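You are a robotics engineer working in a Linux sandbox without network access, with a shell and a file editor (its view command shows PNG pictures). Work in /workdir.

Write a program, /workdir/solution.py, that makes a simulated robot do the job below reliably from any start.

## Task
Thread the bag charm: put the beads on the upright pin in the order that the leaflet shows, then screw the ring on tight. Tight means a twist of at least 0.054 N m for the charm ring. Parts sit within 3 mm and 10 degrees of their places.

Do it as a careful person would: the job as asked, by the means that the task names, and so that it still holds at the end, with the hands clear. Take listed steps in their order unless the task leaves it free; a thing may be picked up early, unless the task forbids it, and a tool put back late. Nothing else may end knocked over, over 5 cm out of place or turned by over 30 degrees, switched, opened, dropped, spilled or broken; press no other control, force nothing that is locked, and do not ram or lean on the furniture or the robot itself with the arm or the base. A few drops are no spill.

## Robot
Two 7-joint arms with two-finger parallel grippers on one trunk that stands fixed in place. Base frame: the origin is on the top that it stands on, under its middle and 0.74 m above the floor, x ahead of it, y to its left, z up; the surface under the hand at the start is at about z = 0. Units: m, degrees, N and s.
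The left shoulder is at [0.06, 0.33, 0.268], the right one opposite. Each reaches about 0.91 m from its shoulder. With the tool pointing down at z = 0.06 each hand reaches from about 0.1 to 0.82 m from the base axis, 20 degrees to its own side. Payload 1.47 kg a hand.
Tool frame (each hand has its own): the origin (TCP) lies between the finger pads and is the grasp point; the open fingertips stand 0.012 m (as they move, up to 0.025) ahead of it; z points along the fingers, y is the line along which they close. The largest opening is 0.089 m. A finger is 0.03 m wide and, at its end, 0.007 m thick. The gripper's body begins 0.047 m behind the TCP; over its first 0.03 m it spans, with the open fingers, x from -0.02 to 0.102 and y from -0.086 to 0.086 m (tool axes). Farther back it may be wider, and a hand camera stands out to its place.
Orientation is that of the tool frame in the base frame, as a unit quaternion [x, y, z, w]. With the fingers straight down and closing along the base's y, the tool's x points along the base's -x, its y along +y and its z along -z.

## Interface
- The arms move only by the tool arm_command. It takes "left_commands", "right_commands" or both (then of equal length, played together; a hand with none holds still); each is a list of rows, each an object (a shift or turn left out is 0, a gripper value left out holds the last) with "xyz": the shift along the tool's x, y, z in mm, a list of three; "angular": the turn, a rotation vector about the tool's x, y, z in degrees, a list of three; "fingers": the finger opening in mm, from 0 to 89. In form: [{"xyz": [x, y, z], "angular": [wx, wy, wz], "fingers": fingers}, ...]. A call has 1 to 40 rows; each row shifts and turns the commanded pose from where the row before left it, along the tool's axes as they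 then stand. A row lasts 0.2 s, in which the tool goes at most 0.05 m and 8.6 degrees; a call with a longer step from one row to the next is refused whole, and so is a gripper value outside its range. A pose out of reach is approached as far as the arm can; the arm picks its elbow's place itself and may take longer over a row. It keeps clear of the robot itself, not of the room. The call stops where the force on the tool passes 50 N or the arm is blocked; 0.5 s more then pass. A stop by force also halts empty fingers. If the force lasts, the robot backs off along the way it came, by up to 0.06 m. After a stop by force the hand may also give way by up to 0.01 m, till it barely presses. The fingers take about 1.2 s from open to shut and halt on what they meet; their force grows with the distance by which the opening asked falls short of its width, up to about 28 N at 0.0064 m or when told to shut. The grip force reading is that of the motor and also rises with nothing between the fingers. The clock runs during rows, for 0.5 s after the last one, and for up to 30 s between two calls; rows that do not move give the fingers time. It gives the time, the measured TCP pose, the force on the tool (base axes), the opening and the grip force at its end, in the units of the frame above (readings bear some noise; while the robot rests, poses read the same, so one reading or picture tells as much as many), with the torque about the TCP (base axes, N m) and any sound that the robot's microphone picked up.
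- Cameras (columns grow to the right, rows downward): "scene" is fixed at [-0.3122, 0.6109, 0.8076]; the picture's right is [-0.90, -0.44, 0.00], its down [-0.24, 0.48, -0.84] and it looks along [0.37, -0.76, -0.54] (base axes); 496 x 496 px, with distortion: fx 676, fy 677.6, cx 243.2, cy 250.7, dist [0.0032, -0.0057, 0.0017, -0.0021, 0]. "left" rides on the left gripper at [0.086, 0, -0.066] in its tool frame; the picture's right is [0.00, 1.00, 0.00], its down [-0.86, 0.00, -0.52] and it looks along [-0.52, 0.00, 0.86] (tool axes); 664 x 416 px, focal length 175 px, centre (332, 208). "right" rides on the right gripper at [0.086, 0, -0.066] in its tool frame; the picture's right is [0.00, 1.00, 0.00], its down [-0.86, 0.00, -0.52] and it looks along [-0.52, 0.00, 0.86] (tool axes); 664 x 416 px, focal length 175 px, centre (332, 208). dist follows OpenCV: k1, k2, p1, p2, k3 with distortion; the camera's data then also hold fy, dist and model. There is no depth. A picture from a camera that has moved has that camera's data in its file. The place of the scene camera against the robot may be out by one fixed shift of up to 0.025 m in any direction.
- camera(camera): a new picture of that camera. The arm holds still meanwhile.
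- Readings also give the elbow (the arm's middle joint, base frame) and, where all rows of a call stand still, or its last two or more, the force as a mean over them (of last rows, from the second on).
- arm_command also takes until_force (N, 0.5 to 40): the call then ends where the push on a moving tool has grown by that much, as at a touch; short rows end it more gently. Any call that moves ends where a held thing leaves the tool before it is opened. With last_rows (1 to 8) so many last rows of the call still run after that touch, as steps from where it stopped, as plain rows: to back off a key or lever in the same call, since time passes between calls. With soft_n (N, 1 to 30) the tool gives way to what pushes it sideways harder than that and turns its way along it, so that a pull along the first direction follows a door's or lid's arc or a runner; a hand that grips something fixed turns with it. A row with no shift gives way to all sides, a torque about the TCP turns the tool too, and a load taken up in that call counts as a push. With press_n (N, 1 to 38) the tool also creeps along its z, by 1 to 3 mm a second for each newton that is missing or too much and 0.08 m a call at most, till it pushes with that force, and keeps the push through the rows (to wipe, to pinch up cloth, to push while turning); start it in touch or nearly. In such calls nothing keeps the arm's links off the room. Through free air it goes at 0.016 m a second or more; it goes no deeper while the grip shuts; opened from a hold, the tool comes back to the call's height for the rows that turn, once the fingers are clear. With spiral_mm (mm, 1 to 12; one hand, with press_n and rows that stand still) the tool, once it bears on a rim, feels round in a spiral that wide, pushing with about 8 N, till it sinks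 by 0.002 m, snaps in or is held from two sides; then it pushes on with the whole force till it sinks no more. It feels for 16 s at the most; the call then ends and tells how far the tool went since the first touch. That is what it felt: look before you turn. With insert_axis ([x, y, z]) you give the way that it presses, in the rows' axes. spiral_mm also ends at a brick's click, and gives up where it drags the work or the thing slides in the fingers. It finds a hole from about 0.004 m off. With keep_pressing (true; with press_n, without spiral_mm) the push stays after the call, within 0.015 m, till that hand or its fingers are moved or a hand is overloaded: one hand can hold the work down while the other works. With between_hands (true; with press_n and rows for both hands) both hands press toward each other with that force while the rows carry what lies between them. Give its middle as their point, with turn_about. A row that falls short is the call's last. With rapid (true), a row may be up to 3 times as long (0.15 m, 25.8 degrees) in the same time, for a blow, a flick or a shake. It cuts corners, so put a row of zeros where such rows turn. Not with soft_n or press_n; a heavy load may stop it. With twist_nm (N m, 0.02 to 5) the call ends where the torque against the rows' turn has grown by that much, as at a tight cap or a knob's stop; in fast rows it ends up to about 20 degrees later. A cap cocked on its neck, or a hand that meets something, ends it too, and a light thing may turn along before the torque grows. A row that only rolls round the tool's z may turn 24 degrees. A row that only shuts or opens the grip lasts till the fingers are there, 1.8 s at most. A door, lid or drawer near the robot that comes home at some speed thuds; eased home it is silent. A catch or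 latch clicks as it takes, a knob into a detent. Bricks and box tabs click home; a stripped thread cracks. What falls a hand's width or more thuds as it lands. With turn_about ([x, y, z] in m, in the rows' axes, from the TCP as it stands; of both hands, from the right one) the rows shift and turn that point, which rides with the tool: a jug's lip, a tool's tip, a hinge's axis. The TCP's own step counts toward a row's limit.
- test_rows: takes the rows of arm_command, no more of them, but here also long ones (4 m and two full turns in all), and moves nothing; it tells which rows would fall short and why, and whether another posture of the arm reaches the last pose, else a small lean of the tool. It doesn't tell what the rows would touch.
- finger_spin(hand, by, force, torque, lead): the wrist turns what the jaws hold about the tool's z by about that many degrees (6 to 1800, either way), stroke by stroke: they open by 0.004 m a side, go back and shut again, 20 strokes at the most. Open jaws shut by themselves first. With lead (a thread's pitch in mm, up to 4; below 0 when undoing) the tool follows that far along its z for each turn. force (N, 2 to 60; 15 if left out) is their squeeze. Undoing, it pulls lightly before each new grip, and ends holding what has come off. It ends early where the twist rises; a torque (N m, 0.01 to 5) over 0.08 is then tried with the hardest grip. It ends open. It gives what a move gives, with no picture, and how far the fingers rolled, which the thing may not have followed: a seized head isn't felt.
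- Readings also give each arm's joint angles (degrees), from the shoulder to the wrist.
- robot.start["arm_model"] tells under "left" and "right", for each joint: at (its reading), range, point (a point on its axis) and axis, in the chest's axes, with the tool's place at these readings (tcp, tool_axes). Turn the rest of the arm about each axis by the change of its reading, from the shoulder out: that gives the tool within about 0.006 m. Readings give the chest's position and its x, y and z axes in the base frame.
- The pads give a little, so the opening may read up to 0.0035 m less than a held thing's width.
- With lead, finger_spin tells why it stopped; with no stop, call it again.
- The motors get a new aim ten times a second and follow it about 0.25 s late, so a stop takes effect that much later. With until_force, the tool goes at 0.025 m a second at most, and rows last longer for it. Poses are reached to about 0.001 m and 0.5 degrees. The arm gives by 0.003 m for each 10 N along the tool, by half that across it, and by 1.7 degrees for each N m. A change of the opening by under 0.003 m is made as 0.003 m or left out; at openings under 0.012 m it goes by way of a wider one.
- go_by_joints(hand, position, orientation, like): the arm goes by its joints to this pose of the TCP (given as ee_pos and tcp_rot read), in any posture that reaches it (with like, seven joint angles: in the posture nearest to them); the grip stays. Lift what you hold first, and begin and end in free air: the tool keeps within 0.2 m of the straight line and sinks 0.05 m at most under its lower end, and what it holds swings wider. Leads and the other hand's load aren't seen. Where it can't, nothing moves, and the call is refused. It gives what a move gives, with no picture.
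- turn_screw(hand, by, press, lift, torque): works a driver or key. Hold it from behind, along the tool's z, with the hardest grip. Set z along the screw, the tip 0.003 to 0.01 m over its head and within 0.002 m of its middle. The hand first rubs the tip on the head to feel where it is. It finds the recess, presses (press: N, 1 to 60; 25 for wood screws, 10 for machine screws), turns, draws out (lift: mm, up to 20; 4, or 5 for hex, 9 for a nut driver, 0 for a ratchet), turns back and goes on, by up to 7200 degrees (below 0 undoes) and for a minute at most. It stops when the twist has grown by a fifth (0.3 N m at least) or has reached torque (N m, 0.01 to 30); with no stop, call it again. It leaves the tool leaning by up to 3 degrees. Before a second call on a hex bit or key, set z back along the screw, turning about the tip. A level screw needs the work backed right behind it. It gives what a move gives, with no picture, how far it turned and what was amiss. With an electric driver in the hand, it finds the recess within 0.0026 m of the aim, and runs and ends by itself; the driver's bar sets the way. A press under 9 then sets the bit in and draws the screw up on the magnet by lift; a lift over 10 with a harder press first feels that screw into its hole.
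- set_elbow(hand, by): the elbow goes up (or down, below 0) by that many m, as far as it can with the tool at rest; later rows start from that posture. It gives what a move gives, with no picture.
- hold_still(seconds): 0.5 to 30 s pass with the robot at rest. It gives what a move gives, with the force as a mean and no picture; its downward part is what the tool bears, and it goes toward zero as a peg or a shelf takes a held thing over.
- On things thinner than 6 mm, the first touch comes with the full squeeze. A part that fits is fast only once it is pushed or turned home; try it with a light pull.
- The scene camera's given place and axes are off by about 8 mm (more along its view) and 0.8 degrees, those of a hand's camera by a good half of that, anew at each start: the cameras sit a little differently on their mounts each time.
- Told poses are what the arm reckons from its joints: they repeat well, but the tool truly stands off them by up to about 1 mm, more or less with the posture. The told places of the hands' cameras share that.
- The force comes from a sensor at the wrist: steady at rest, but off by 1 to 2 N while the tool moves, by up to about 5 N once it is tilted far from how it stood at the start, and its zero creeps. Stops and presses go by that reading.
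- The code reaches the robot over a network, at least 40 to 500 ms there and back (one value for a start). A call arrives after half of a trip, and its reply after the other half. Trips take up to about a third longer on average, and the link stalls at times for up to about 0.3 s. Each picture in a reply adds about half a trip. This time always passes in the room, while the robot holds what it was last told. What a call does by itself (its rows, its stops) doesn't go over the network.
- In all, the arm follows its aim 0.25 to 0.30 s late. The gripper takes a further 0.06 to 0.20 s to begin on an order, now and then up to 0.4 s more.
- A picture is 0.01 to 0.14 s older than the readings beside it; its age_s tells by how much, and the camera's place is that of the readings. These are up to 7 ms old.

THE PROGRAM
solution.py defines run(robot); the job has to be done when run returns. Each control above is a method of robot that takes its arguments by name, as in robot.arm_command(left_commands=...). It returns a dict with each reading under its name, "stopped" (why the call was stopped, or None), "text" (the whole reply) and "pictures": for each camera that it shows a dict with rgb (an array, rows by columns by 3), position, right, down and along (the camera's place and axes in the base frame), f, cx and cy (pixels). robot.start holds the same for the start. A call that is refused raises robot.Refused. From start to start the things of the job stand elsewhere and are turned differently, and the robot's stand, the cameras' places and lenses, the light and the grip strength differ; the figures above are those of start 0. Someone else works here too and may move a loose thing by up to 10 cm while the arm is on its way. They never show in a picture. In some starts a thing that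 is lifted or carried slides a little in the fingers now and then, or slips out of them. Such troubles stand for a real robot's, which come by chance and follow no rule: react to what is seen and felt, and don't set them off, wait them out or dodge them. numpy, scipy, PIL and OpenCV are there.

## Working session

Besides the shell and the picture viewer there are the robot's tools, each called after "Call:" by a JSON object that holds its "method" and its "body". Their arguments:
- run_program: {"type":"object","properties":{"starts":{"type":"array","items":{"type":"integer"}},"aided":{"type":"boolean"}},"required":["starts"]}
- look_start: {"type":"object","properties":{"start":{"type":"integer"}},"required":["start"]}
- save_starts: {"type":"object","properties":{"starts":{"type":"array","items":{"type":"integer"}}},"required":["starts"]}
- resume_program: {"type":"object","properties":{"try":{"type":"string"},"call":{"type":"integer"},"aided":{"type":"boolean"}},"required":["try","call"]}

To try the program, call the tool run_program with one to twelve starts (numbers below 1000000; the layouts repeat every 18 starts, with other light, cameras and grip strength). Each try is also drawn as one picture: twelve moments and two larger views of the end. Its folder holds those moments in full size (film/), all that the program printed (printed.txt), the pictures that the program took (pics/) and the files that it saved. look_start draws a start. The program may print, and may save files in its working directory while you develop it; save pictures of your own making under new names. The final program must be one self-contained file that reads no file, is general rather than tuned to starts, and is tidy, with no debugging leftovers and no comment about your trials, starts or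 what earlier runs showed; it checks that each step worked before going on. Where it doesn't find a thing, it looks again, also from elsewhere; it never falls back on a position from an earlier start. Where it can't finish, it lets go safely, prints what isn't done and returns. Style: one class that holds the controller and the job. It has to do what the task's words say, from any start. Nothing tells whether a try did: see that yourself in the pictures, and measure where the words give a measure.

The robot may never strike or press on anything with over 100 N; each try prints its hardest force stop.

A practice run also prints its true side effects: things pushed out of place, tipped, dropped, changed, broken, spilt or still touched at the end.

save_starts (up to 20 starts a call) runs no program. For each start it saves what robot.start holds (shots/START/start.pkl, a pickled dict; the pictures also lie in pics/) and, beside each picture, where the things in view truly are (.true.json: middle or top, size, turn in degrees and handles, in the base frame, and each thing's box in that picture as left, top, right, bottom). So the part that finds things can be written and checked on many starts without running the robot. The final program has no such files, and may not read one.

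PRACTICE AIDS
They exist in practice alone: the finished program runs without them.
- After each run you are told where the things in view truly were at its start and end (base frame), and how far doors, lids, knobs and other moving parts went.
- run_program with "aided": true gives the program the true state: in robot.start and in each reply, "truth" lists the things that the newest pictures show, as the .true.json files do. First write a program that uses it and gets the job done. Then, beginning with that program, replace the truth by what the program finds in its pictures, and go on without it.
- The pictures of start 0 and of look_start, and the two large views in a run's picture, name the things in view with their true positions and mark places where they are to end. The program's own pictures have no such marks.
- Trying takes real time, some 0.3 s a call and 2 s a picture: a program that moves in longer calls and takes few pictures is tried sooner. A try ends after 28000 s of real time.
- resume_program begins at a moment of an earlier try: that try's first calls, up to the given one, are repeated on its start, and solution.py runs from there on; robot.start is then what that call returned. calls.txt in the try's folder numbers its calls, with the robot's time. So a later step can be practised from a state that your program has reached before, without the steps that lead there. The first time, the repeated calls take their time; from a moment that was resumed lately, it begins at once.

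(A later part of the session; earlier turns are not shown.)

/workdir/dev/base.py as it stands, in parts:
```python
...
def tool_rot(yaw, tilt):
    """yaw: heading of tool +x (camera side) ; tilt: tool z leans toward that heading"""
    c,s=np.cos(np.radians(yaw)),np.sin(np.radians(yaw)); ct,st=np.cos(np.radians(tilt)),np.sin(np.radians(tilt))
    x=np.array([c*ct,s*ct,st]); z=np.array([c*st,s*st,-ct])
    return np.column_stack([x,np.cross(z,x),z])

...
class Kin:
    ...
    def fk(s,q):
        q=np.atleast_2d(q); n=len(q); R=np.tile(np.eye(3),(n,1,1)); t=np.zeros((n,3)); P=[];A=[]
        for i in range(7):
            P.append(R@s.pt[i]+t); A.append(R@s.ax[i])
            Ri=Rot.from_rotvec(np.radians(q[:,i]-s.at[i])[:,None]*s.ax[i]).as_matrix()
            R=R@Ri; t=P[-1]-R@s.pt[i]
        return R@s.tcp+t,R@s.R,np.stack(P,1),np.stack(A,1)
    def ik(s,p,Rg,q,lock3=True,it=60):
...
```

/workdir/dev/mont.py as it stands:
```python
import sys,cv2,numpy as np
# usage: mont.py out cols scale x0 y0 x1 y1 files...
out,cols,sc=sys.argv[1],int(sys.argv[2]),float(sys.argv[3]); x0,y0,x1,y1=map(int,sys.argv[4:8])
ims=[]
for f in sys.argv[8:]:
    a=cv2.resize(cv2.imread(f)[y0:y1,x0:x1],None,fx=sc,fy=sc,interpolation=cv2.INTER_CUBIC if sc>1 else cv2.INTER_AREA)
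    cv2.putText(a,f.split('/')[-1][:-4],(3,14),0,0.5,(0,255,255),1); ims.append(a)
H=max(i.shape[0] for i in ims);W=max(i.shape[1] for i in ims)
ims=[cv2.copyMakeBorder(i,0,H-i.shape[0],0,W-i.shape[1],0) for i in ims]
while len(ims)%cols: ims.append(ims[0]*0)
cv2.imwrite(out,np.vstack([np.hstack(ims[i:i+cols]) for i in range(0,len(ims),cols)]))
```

View /workdir/pics/m.png

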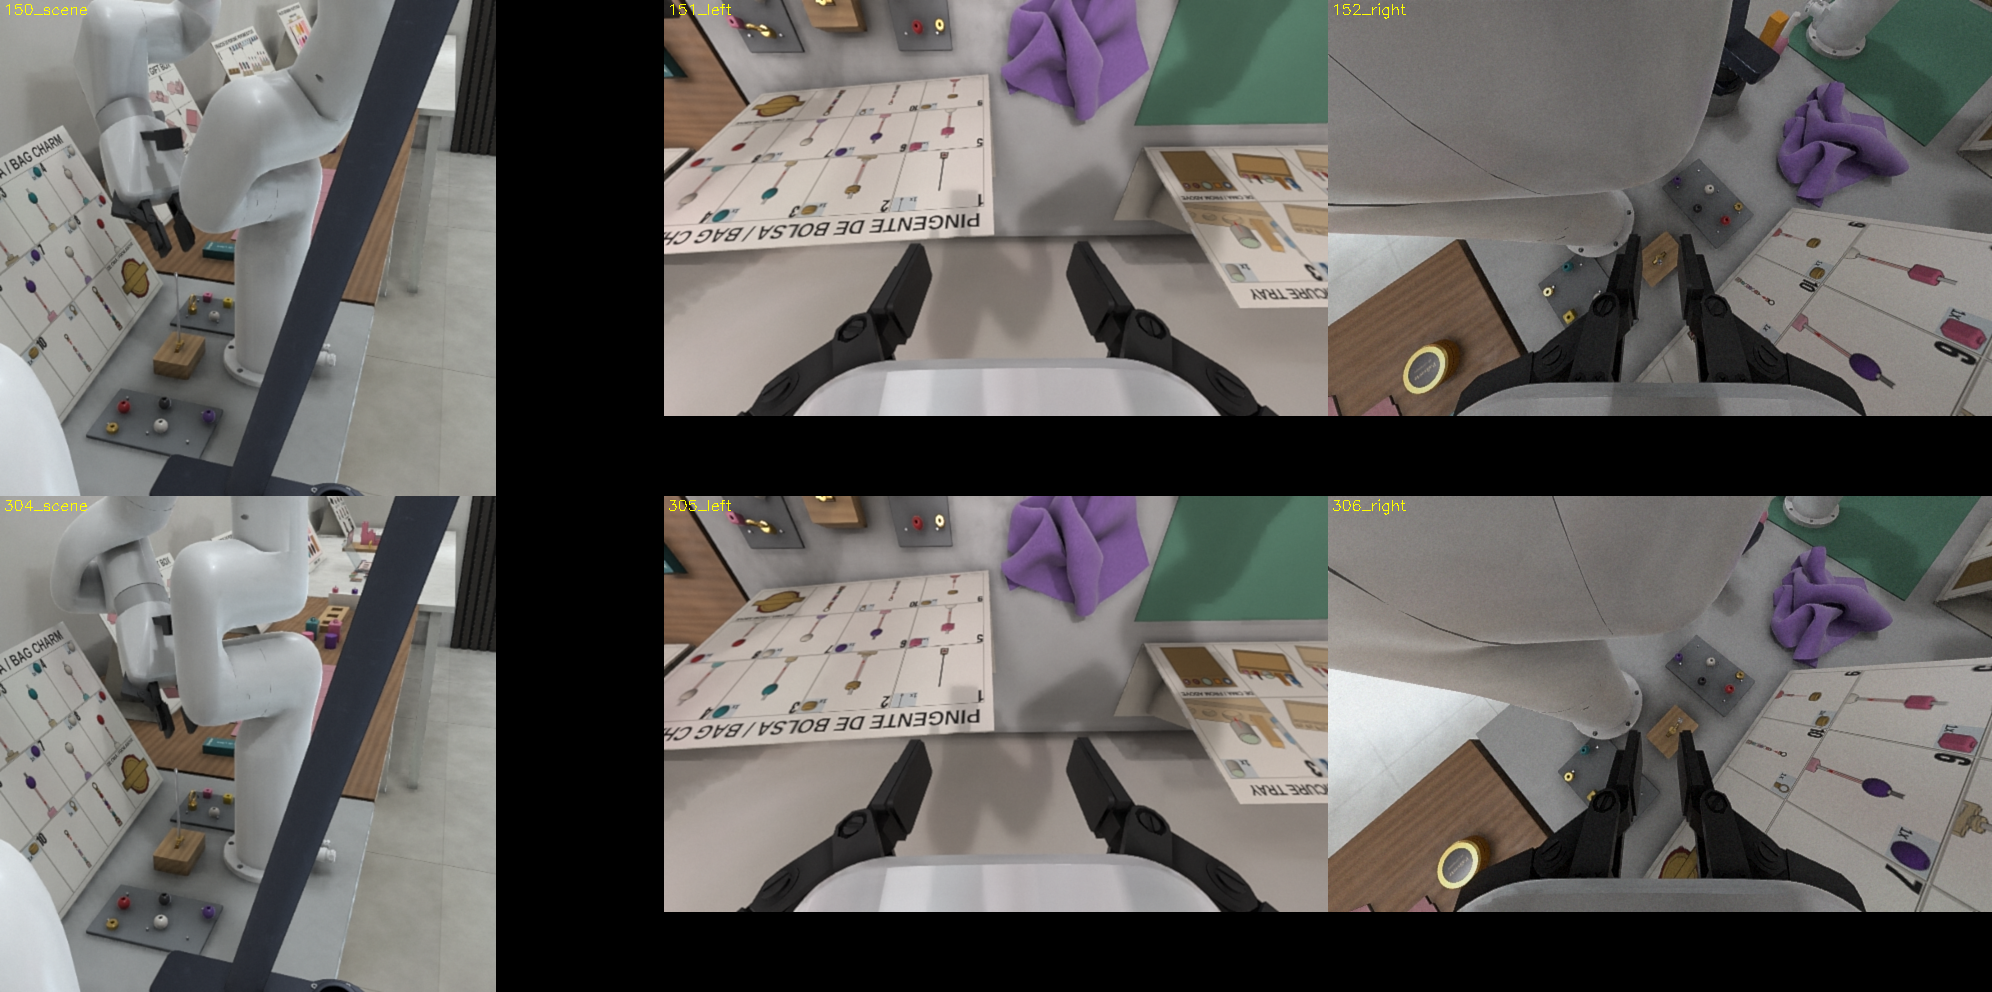

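```bash
cd /workdir && python3 - <<'EOF'
import pickle,numpy as np,sys
sys.path.insert(0,'dev')
from base import *
np.set_printoptions(suppress=True,linewidth=200)
D=pickle.load(open('runs/009_start1/coll.pkl','rb'))
for d in D[:14]:
    if d[0]=='ok': print(np.round(d[1]),np.round(d[2]),np.round(d[3]))
st=pickle.load(open('shots/5/start.pkl','rb')); k=Kin(st,'right')
Z=np.array([0,0,1.]); g=np.array([-0.0107,0,0.020]); pin=np.array([0.176,-0.29,0])
for j3 in (-30,-50,-70,-90):
  print(j3)
  for p,y in [(pin+Z*0.17,135),(pin+Z*0.045,135),([0.1,-0.41,0.013],105),([0.1,-0.44,0.06],105),([0.14,-0.5,0.17],110)]:
    R=tool_rot(y,45); P=np.array(p)-R@g
    az=-40
    q,e=k.ik(P,R,[[az-j3,-30,j3,150,-30,80,-140]])
    t,_,PP,_=k.fk(q); print('  ',np.round(q),np.round(e,3),np.round(PP[0,3],2),np.round(PP[0,4],2))
EOF
```

```text
[-69.  -7.  25. 138. 158. -61. -51.] [-60.  -7.  16. 139. 157. -62. -50.] [-58. -29.  23. 156. 169. -65. -52.]
[-30.  16.   1. 143. 142. -55. -20.] [-30.  16.   1. 143. 142. -55. -20.] [-21.   8.   8. 157. 151. -53. -10.]
[-36.  13.   1. 137. 149. -64. -24.] [-33.  13.  -2. 136. 149. -64. -25.] [-78.   0.  60. 155. 159. -63. -13.]
[-119.    5.   34.  128. -168.  -69.   29.] [-113.    4.   28.  128. -167.  -70.   28.] [ -66.  -20.  -25.  152. -175.  -69.   29.]
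[-132.  -25.   48.  140. -159.  -59.  111.] [-132.  -24.   47.  139. -159.  -59.  111.] [ -86.  -39.    9.  157. -174.  -62.  127.]
[-118.    1.   42.  141.    5.   78. -174.] [-102.    1.   27.  142.    5.   78. -175.] [ -75.  -25.   -3.  166.    2.   79. -176.]
[ -66.   19.  -21.  119. -163.  -83.    7.] [ -64.   20.  -24.  119. -163.  -83.    6.] [   8.   13. -105.  147. -166.  -78.   -6.]
[ -96.    7.   28.  147.  173.  -27. -132.] [ -94.    7.   26.  147.  173.  -27. -133.] [-175.   10.  114.  160.  158.  -26. -112.]
[-56.  18.  -4. 128. 172. -58. -14.] [-57.  18.  -4. 128. 172. -58. -14.] [-54.   2.  -2. 150. 173. -52.  -9.]
[ -45.   20.  -47.  119. -159.  -89.    2.] [ -44.   20.  -48.  119. -158.  -89.    1.] [  14.   20. -116.  146. -165.  -85.  -12.]
[-111.  -18.   33.  139. -169.  -57.   15.] [-108.  -17.   30.  139. -170.  -57.   16.] [-100.  -26.   21.  147. -169.  -58.   14.]
[-120.   35.   47.  129.  164.  -49.   44.] [-119.   34.   46.  130.  164.  -49.   43.] [-137.   24.   58.  151.  165.  -40.   40.]
[-83.  44.  27. 116. 157. -67.  13.] [-82.  44.  26. 116. 158. -67.  12.] [-82.  31.  28. 144. 161. -52.  16.]
-30
   [[  11.  -41.  -30.  159.    7.   95. -143.]] [0.] [-0.09 -0.39  0.52] [ 0.24 -0.42  0.41]
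   [[  10.  -16.  -30.  167.   13.   67. -161.]] [0.] [ 0.03 -0.36  0.56] [ 0.25 -0.4   0.29]
   [[ -42.   -4.  -30.  165.    1.   63. -175.]] [0.007] [ 0.06 -0.37  0.56] [ 0.13 -0.53  0.26]
   [[ -44.  -11.  -30.  159.   -3.   76. -174.]] [0.] [ 0.03 -0.34  0.56] [ 0.13 -0.57  0.31]
   [[ -36.  -13.  -30.  138.   -1.   98. -173.]] [0.] [ 0.03 -0.34  0.56] [ 0.17 -0.62  0.42]
-50
   [[  33.  -55.  -50.  159.   -4.   94. -125.]] [0.] [-0.1  -0.48  0.46] [ 0.24 -0.44  0.4 ]
   [[  27.  -20.  -50.  168.    6.   66. -154.]] [0.] [ 0.02 -0.4   0.55] [ 0.25 -0.41  0.29]
   [[ -22.   -5.  -50.  165.   -1.   63. -175.]] [0.] [ 0.05 -0.37  0.56] [ 0.13 -0.54  0.26]
   [[ -25.  -14.  -50.  159.   -7.   76. -170.]] [0.] [ 0.01 -0.35  0.56] [ 0.12 -0.57  0.31]
   [[ -15.  -18.  -50.  138.   -5.   98. -167.]] [0.] [-0.   -0.35  0.56] [ 0.17 -0.63  0.42]
-70
   [[  64. -111.  -70.  155.  -30.  113.  -75.]] [0.003] [-0.02 -0.6   0.18] [ 0.26 -0.48  0.35]
   [[  42.  -32.  -70.  168.   -8.   67. -142.]] [0.] [-0.01 -0.46  0.53] [ 0.24 -0.42  0.28]
   [[  -4.  -10.  -70.  165.   -6.   64. -170.]] [0.] [ 0.03 -0.38  0.56] [ 0.12 -0.54  0.26]
   [[  -7.  -25.  -70.  158.  -16.   78. -160.]] [0.] [-0.05 -0.37  0.54] [ 0.11 -0.57  0.31]
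   [[   9.  -37.  -70.  137.  -15.  102. -149.]] [0.] [-0.09 -0.41  0.51] [ 0.15 -0.64  0.41]
-90
   [[  46. -116.  -90.  149.  -26.  134.  175.]] [0.487] [-0.09 -0.56  0.14] [ 0.25 -0.56  0.25]
   [[  51.  -68.  -90.  165.  -39.   82. -112.]] [0.] [-0.07 -0.57  0.38] [ 0.24 -0.45  0.26]
   [[   8.  -32.  -90.  164.  -28.   70. -150.]] [0.] [-0.08 -0.4   0.52] [ 0.1  -0.55  0.26]
   [[   9.  -94.  -90.  151.  -50.  117. -113.]] [0.01] [-0.22 -0.43  0.25] [ 0.08 -0.62  0.27]
   [[  21.   12.  -90.  133.    9.   97. -175.]] [0.054] [ 0.13 -0.36  0.55] [ 0.21 -0.65  0.38]
```

```bash
cd /workdir && python3 - <<'EOF'
import pickle,numpy as np,sys,re,collections
sys.path.insert(0,'dev')
from base import *
np.set_printoptions(suppress=True,linewidth=200)
D=pickle.load(open('runs/009_start1/coll.pkl','rb'))+pickle.load(open('runs/009_start13/coll.pkl','rb'))
D=[d for d in D if d[0]=='ok']
print(collections.Counter(re.sub(r'[\d.]+','#',str(d[4])+str(d[5]))[:260] for d in D).most_common(12))
st=pickle.load(open('shots/1/start.pkl','rb')); k=Kin(st,'right')
E=[]
for d in D:
    q=np.array([d[2]]); p0,R,_,_=k.fk(q); p1,R1,_,_=k.fk(d[3])
    for s in np.linspace(0,1,12)[1:]: q,e=k.ik(p0[0]+(p1[0]-p0[0])*s,R[0],q,lock3=False,it=3)
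    E.append(q[0]-d[3])
E=np.abs(E); print(np.percentile(E,[50,75,90,97],axis=0).round(1))
D2=pickle.load(open('runs/011_start1/coll2.pkl','rb')); print(len(D2),D2[0])
EOF
cat dev/e9.py; grep -n "306\|303" runs/013_start5/calls.txt | cut -c1-400
```

```text
[('["right hand out of reach, approached as far as the arm can: row # (row #: the arm would meet the robot\'s body; short by # m and # degrees)"]None', 104), ('["right hand out of reach, approached as far as the arm can: row # (row #: the arm would meet the robot\'s body; short by # m and # degrees)", \'stops so far: #\']None', 76), ("['right hand out of reach, approached as far as the arm can: row # (row #: joint #, # at its end (# is at the shoulder); short by # m and # degrees)', 'stops so far: #']None", 2), ("['right hand out of reach, approached as far as the arm can: row # (row #: joint #, # at its end (# is at the shoulder); short by # m and # degrees)']None", 2), ("['right hand out of reach, approached as far as the arm can: row # (row #: joint # at its end (# is at the shoulder); short by # m and # degrees)']None", 1), ("['stops so far: #']None", 1), ('None', 1), ("['stops so far: #']stopped in row # (right hand): the arm was blocked (arm near the robot's body); the commanded pose is now the measured one", 1)]
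[[ 1.7  0.2  1.5  0.1  0.4  0.1  0.6]
 [16.4  1.2 12.6  0.3  4.3  1.1  7.3]
 [49.1 12.7 58.3  1.1 13.   3.8 25. ]
 [87.3 30.2 92.9  2.  38.2 19.2 43.6]]
43 ([-60.2, 34.2, -18.2, 140.2, -165.2, -53.7, -11.3], 0.0237, array([ 0.1054, -0.4188,  0.0349]), array([[-0.09550554,  0.99062926, -0.09763385],
       [ 0.70029528,  0.13657072,  0.70066751],
       [ 0.70743566, -0.00145489, -0.70677625]]))
def run(robot):
    d=Dev(robot); h='right'; k=Kin(robot.start,h); Z=np.array([0,0,1.]); data=[]
    base=np.array([0.06,-0.33,0]); first=True
    def probe(az,t,rel,zs,j3=None):
        u=np.array([np.cos(np.radians(az)),np.sin(np.radians(az)),0])
        R=tool_rot(az+rel,t); p=base+u*0.17+Z*0.07; g=np.array([-0.015*(1 if t>=0 else -1),0,0.0245])
        if j3 is not None:
            pp=p+Z*0.1+u*0.08; goj(d,h,pp,R,[q for q in k.all(pp,R,j3) if q[5]<0][0])
        d.cmd(h,d.rows(h,p,R)); out=[]
        for z in zs:
            d.cmd(h,d.rows(h,base+u*0.14+Z*z-R@g,R)+[{'xyz':(-R.T@u*10).tolist()}]*8)
            r=d.cmd(h,[{'xyz':(-R.T@u*1).tolist()}]*12)
            P,Q=d.pose(h); c=P+Q@g-base
            out.append((round(c[2]*1000),round(np.hypot(c[0],c[1])*1000,1))); data.append((r[h+'_joint angles'],r[h+'_grip_width'],P,Q))
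        print('##',r[h+'_grip_width'],az,t,rel,[(int(a),float(b)) for a,b in out],np.round(r[h+'_joint angles']))
        d.cmd(h,d.rows(h,p,R))
    d.grip(h,24)
    probe(-62,45,160,[0.007,0.015,0.025,0.04,0.06,0.08,0.1,0.13],-15)
    for t in (35,42,50,60): probe(-62,t,160,[0.007,0.025])
    for az in (-90,-75,-45,-30,0): probe(az,45,160,[0.007,0.025])
    probe(-30,45,160,[0.007])
    for w in (14,50,80):
        d.grip(h,w); probe(-62,45,160,[0.007,0.025])
    d.grip(h,24)
    probe(-62,-25,0,[0.007,0.025],30)
    for t in (-20,-15,-10,-5): probe(-62,t,10,[0.007,0.025])
    pickle.dump(data,open('coll2.pkl','wb'))
```

```bash
cd /workdir && cat > dev/fitbody.py <<'EOF'
import pickle,numpy as np,sys,re,collections
sys.path.insert(0,'dev')
from base import *
from scipy.optimize import least_squares
np.set_printoptions(suppress=True,linewidth=200,precision=3)
D=pickle.load(open('runs/009_start1/coll.pkl','rb'))+pickle.load(open('runs/009_start13/coll.pkl','rb'))
D=[d for d in D if d[0]=='ok' and 'body' in str(d[4])]
st=pickle.load(open('shots/1/start.pkl','rb')); k=Kin(st,'right')
q=np.array([d[3] for d in D]); p,R,P,A=k.fk(q)
sh=np.array([0.06,-0.33,0.268])
R2=(Rot.from_euler('ZY',q[:,:2],degrees=True)).as_matrix(); R1=Rot.from_euler('Z',q[:,:1],degrees=True).as_matrix()
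w=0.015
T=[];N=[]
def add(n,*a):
    for x in a: T.append(x);N.append(n)
for s in (1,-1):
    for x in (-0.012,0.012):
        add('tip',(x,s*(w+.0035),0.021,.004),(x,s*(w+.005),0.0,.005),(x*0.8,s*(w+.008),-0.02,.009))
    add('knuckle',(0,s*(w+.018),-0.04,.02),(0,s*(w/2+.036),-0.062,.02),(0,s*.03,-0.09,.035))
add('body',(0,0,-0.12,.045),(0,0,-0.16,.042))
add('cam',(0.086,0,-0.068,.022),(0.07,0,-0.095,.015),(0.05,0,-0.12,.015))
add('box',(-0.045,0,-0.1,.02),(-0.045,0,-0.125,.02))
T=np.array(T);N=np.array(N)
W=p[:,None]+np.einsum('nij,kj->nki',R,T[:,:3])
L2=np.einsum('nji,nkj->nki',R2,W-sh); L1=np.einsum('nji,nkj->nki',R1,W-sh)
def cyl(W,c,r,z0,z1):
    a=np.linalg.norm(W[...,:2]-c,axis=-1)-r; b=np.maximum(z0-W[...,2],W[...,2]-z1)
    return np.hypot(np.maximum(a,0),np.maximum(b,0))+np.minimum(np.maximum(a,b),0)
def cap(L,a,b,r):
    t=np.clip((L-a)@(b-a)/((b-a)@(b-a)),0,1); return np.linalg.norm(L-a-t[...,None]*(b-a),axis=-1)-r
def cl(x):
    return np.stack([cyl(W,np.array([0.078,-0.33]),0.062,0.036,x[0]),cap(L2,x[1:4],x[4:7],x[7]),cap(L1,x[8:11],x[11:14],x[14])],-1)-T[:,3,None]
x0=np.array([0.15,0,0.065,0,0,0.03,0.13,0.055,0,0,-0.07,0,0.015,0,0.055])
def res(x): return np.r_[cl(x).min((1,2))-0.01,(x-x0)*0.1]
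for x in (x0,least_squares(res,x0,loss='soft_l1',f_scale=0.003).x):
    c=cl(x); m=c.min((1,2)); print(x,np.percentile(m,[0,5,25,50,75,95,100]))
    g=collections.defaultdict(list)
    for i in range(len(m)):
        a,b=np.unravel_index(c[i].argmin(),c[i].shape); g[(str(N[a]),int(b))].append(round(m[i]*1000))
    for kk,v in sorted(g.items()): print(kk,sorted(v))
EOF
python3 dev/fitbody.py
```

```text
[ 0.15   0.     0.065  0.     0.     0.03   0.13   0.055  0.     0.    -0.07   0.     0.015  0.     0.055] [-0.013 -0.006  0.003  0.007  0.014  0.025  0.066]
('body', 1) [34, 35, 35]
('box', 1) [5]
('box', 2) [1, 6, 8, 18, 19, 27, 28, 31]
('cam', 0) [-10, -9, -8, -7, -6, -6, -5, -5, -5, -5, -5, -5, -5, -2, 0, 0, 2, 2, 2, 2, 3, 3, 3, 6]
('cam', 1) [-13, -12, -12, -8, -6, -5, 2, 2, 3, 4, 4, 5, 5, 8, 10, 10, 13, 15, 18]
('cam', 2) [-2, 0, 1, 1, 2, 2, 2, 2, 3, 5, 6, 7, 8, 8, 11, 12, 14, 15, 16, 16, 17, 19, 20, 24, 29]
('knuckle', 0) [-2, 1, 3, 3, 4, 5, 5, 6, 6, 6, 7, 7, 7, 8, 8, 8, 9, 9, 10, 11, 11, 11, 11, 12, 12, 12, 13, 14, 15, 66]
('knuckle', 1) [-5, -5, 1, 2, 2, 3, 6, 8, 14, 16]
('knuckle', 2) [3, 5, 5, 10, 10, 10, 11, 12, 12, 14, 14, 14, 14, 15, 15, 15, 16, 16, 17, 18, 18, 19, 19, 25, 28]
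('tip', 0) [3, 4, 4, 4, 5, 5, 5, 5, 6, 6, 6, 6, 6, 6, 6, 7, 7, 7, 7, 7, 11, 14, 18]
('tip', 2) [8, 9, 9, 10, 10, 12, 14, 15, 15, 17, 17, 25]
[ 0.106 -0.012  0.1   -0.004 -0.031  0.032  0.127  0.049  0.005  0.002 -0.08   0.005 -0.001 -0.006  0.054] [-0.002  0.002  0.006  0.009  0.012  0.018  0.067]
('body', 1) [10, 11, 11]
('box', 2) [-1, 6, 7, 10, 11, 12, 13, 18, 19, 21, 23]
('cam', 0) [-2, 3, 7, 9, 10, 10, 10, 10]
('cam', 1) [7, 7, 9, 10, 12, 24]
('cam', 2) [-2, -1, 0, 1, 1, 2, 2, 3, 3, 4, 4, 4, 4, 4, 5, 5, 5, 5, 5, 6, 6, 7, 7, 7, 8, 9, 9, 9, 10, 10, 10, 10, 10, 11, 11, 11, 11, 12, 12, 12, 12, 13, 14, 14, 15, 16]
('knuckle', 0) [3, 3, 5, 5, 5, 5, 6, 6, 8, 8, 10, 11, 11, 12, 12, 13, 20, 67]
('knuckle', 1) [8]
('knuckle', 2) [2, 3, 4, 4, 6, 6, 7, 7, 8, 8, 9, 9, 9, 10, 10, 10, 10, 10, 10, 10, 11, 12, 12, 12, 12, 13, 13, 13, 13, 13, 13, 13, 14, 14, 15, 15, 15, 16, 16, 17, 17, 17, 18, 18, 18, 21, 23, 25]
('tip', 0) [4, 4, 4, 5, 5, 5, 6, 6, 6, 6, 7, 7, 7, 7, 7, 7, 7, 7, 7, 8, 8, 8, 9, 9, 11, 15]
('tip', 2) [7, 8, 8, 9, 9, 9, 10, 10, 10, 11, 11, 11, 14]
```

```bash
cd /workdir && ls runs/007_start1/pics/*.png | tr '\n' ' '; ls runs/004_start1/pics/*.png | tr '\n' ' '; python3 dev/mont.py pics/m.png 4 3 262 190 402 330 $(ls runs/007_start1/pics/*left.png | sed -n 2,5p) $(ls runs/004_start1/pics/*left.png | sed -n 2,9p)
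```

```text
runs/007_start1/pics/000_left.png runs/007_start1/pics/000_right.png runs/007_start1/pics/000_scene.png runs/007_start1/pics/008_left.png runs/007_start1/pics/010_left.png runs/007_start1/pics/014_left.png runs/007_start1/pics/018_left.png runs/007_start1/pics/021_left.png runs/007_start1/pics/025_left.png runs/007_start1/pics/033_left.png runs/007_start1/pics/041_left.png runs/007_start1/pics/049_left.png runs/007_start1/pics/057_left.png runs/007_start1/pics/065_left.png runs/007_start1/pics/073_left.png runs/007_start1/pics/080_left.png runs/007_start1/pics/084_left.png runs/004_start1/pics/000_left.png runs/004_start1/pics/000_right.png runs/004_start1/pics/000_scene.png runs/004_start1/pics/011_left.png runs/004_start1/pics/017_left.png runs/004_start1/pics/019_left.png runs/004_start1/pics/028_left.png runs/004_start1/pics/031_left.png runs/004_start1/pics/033_left.png runs/004_start1/pics/037_left.png runs/004_start1/pics/044_left.png runs/004_start1/pics/050_left.png runs/004_start1/pics/053_left.png runs/004_start1/pics/061_left.png runs/004_start1/pics/064_left.png runs/004_start1/pics/067_left.png runs/004_start1/pics/069_left.png runs/004_start1/pics/073_left.png runs/004_start1/pics/080_left.png runs/004_start1/pics/086_left.png runs/004_start1/pics/088_left.png runs/004_start1/pics/096_left.png runs/004_start1/pics/099_left.png runs/004_start1/pics/102_left.png runs/004_start1/pics/104_left.png runs/004_start1/pics/107_left.png 
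```

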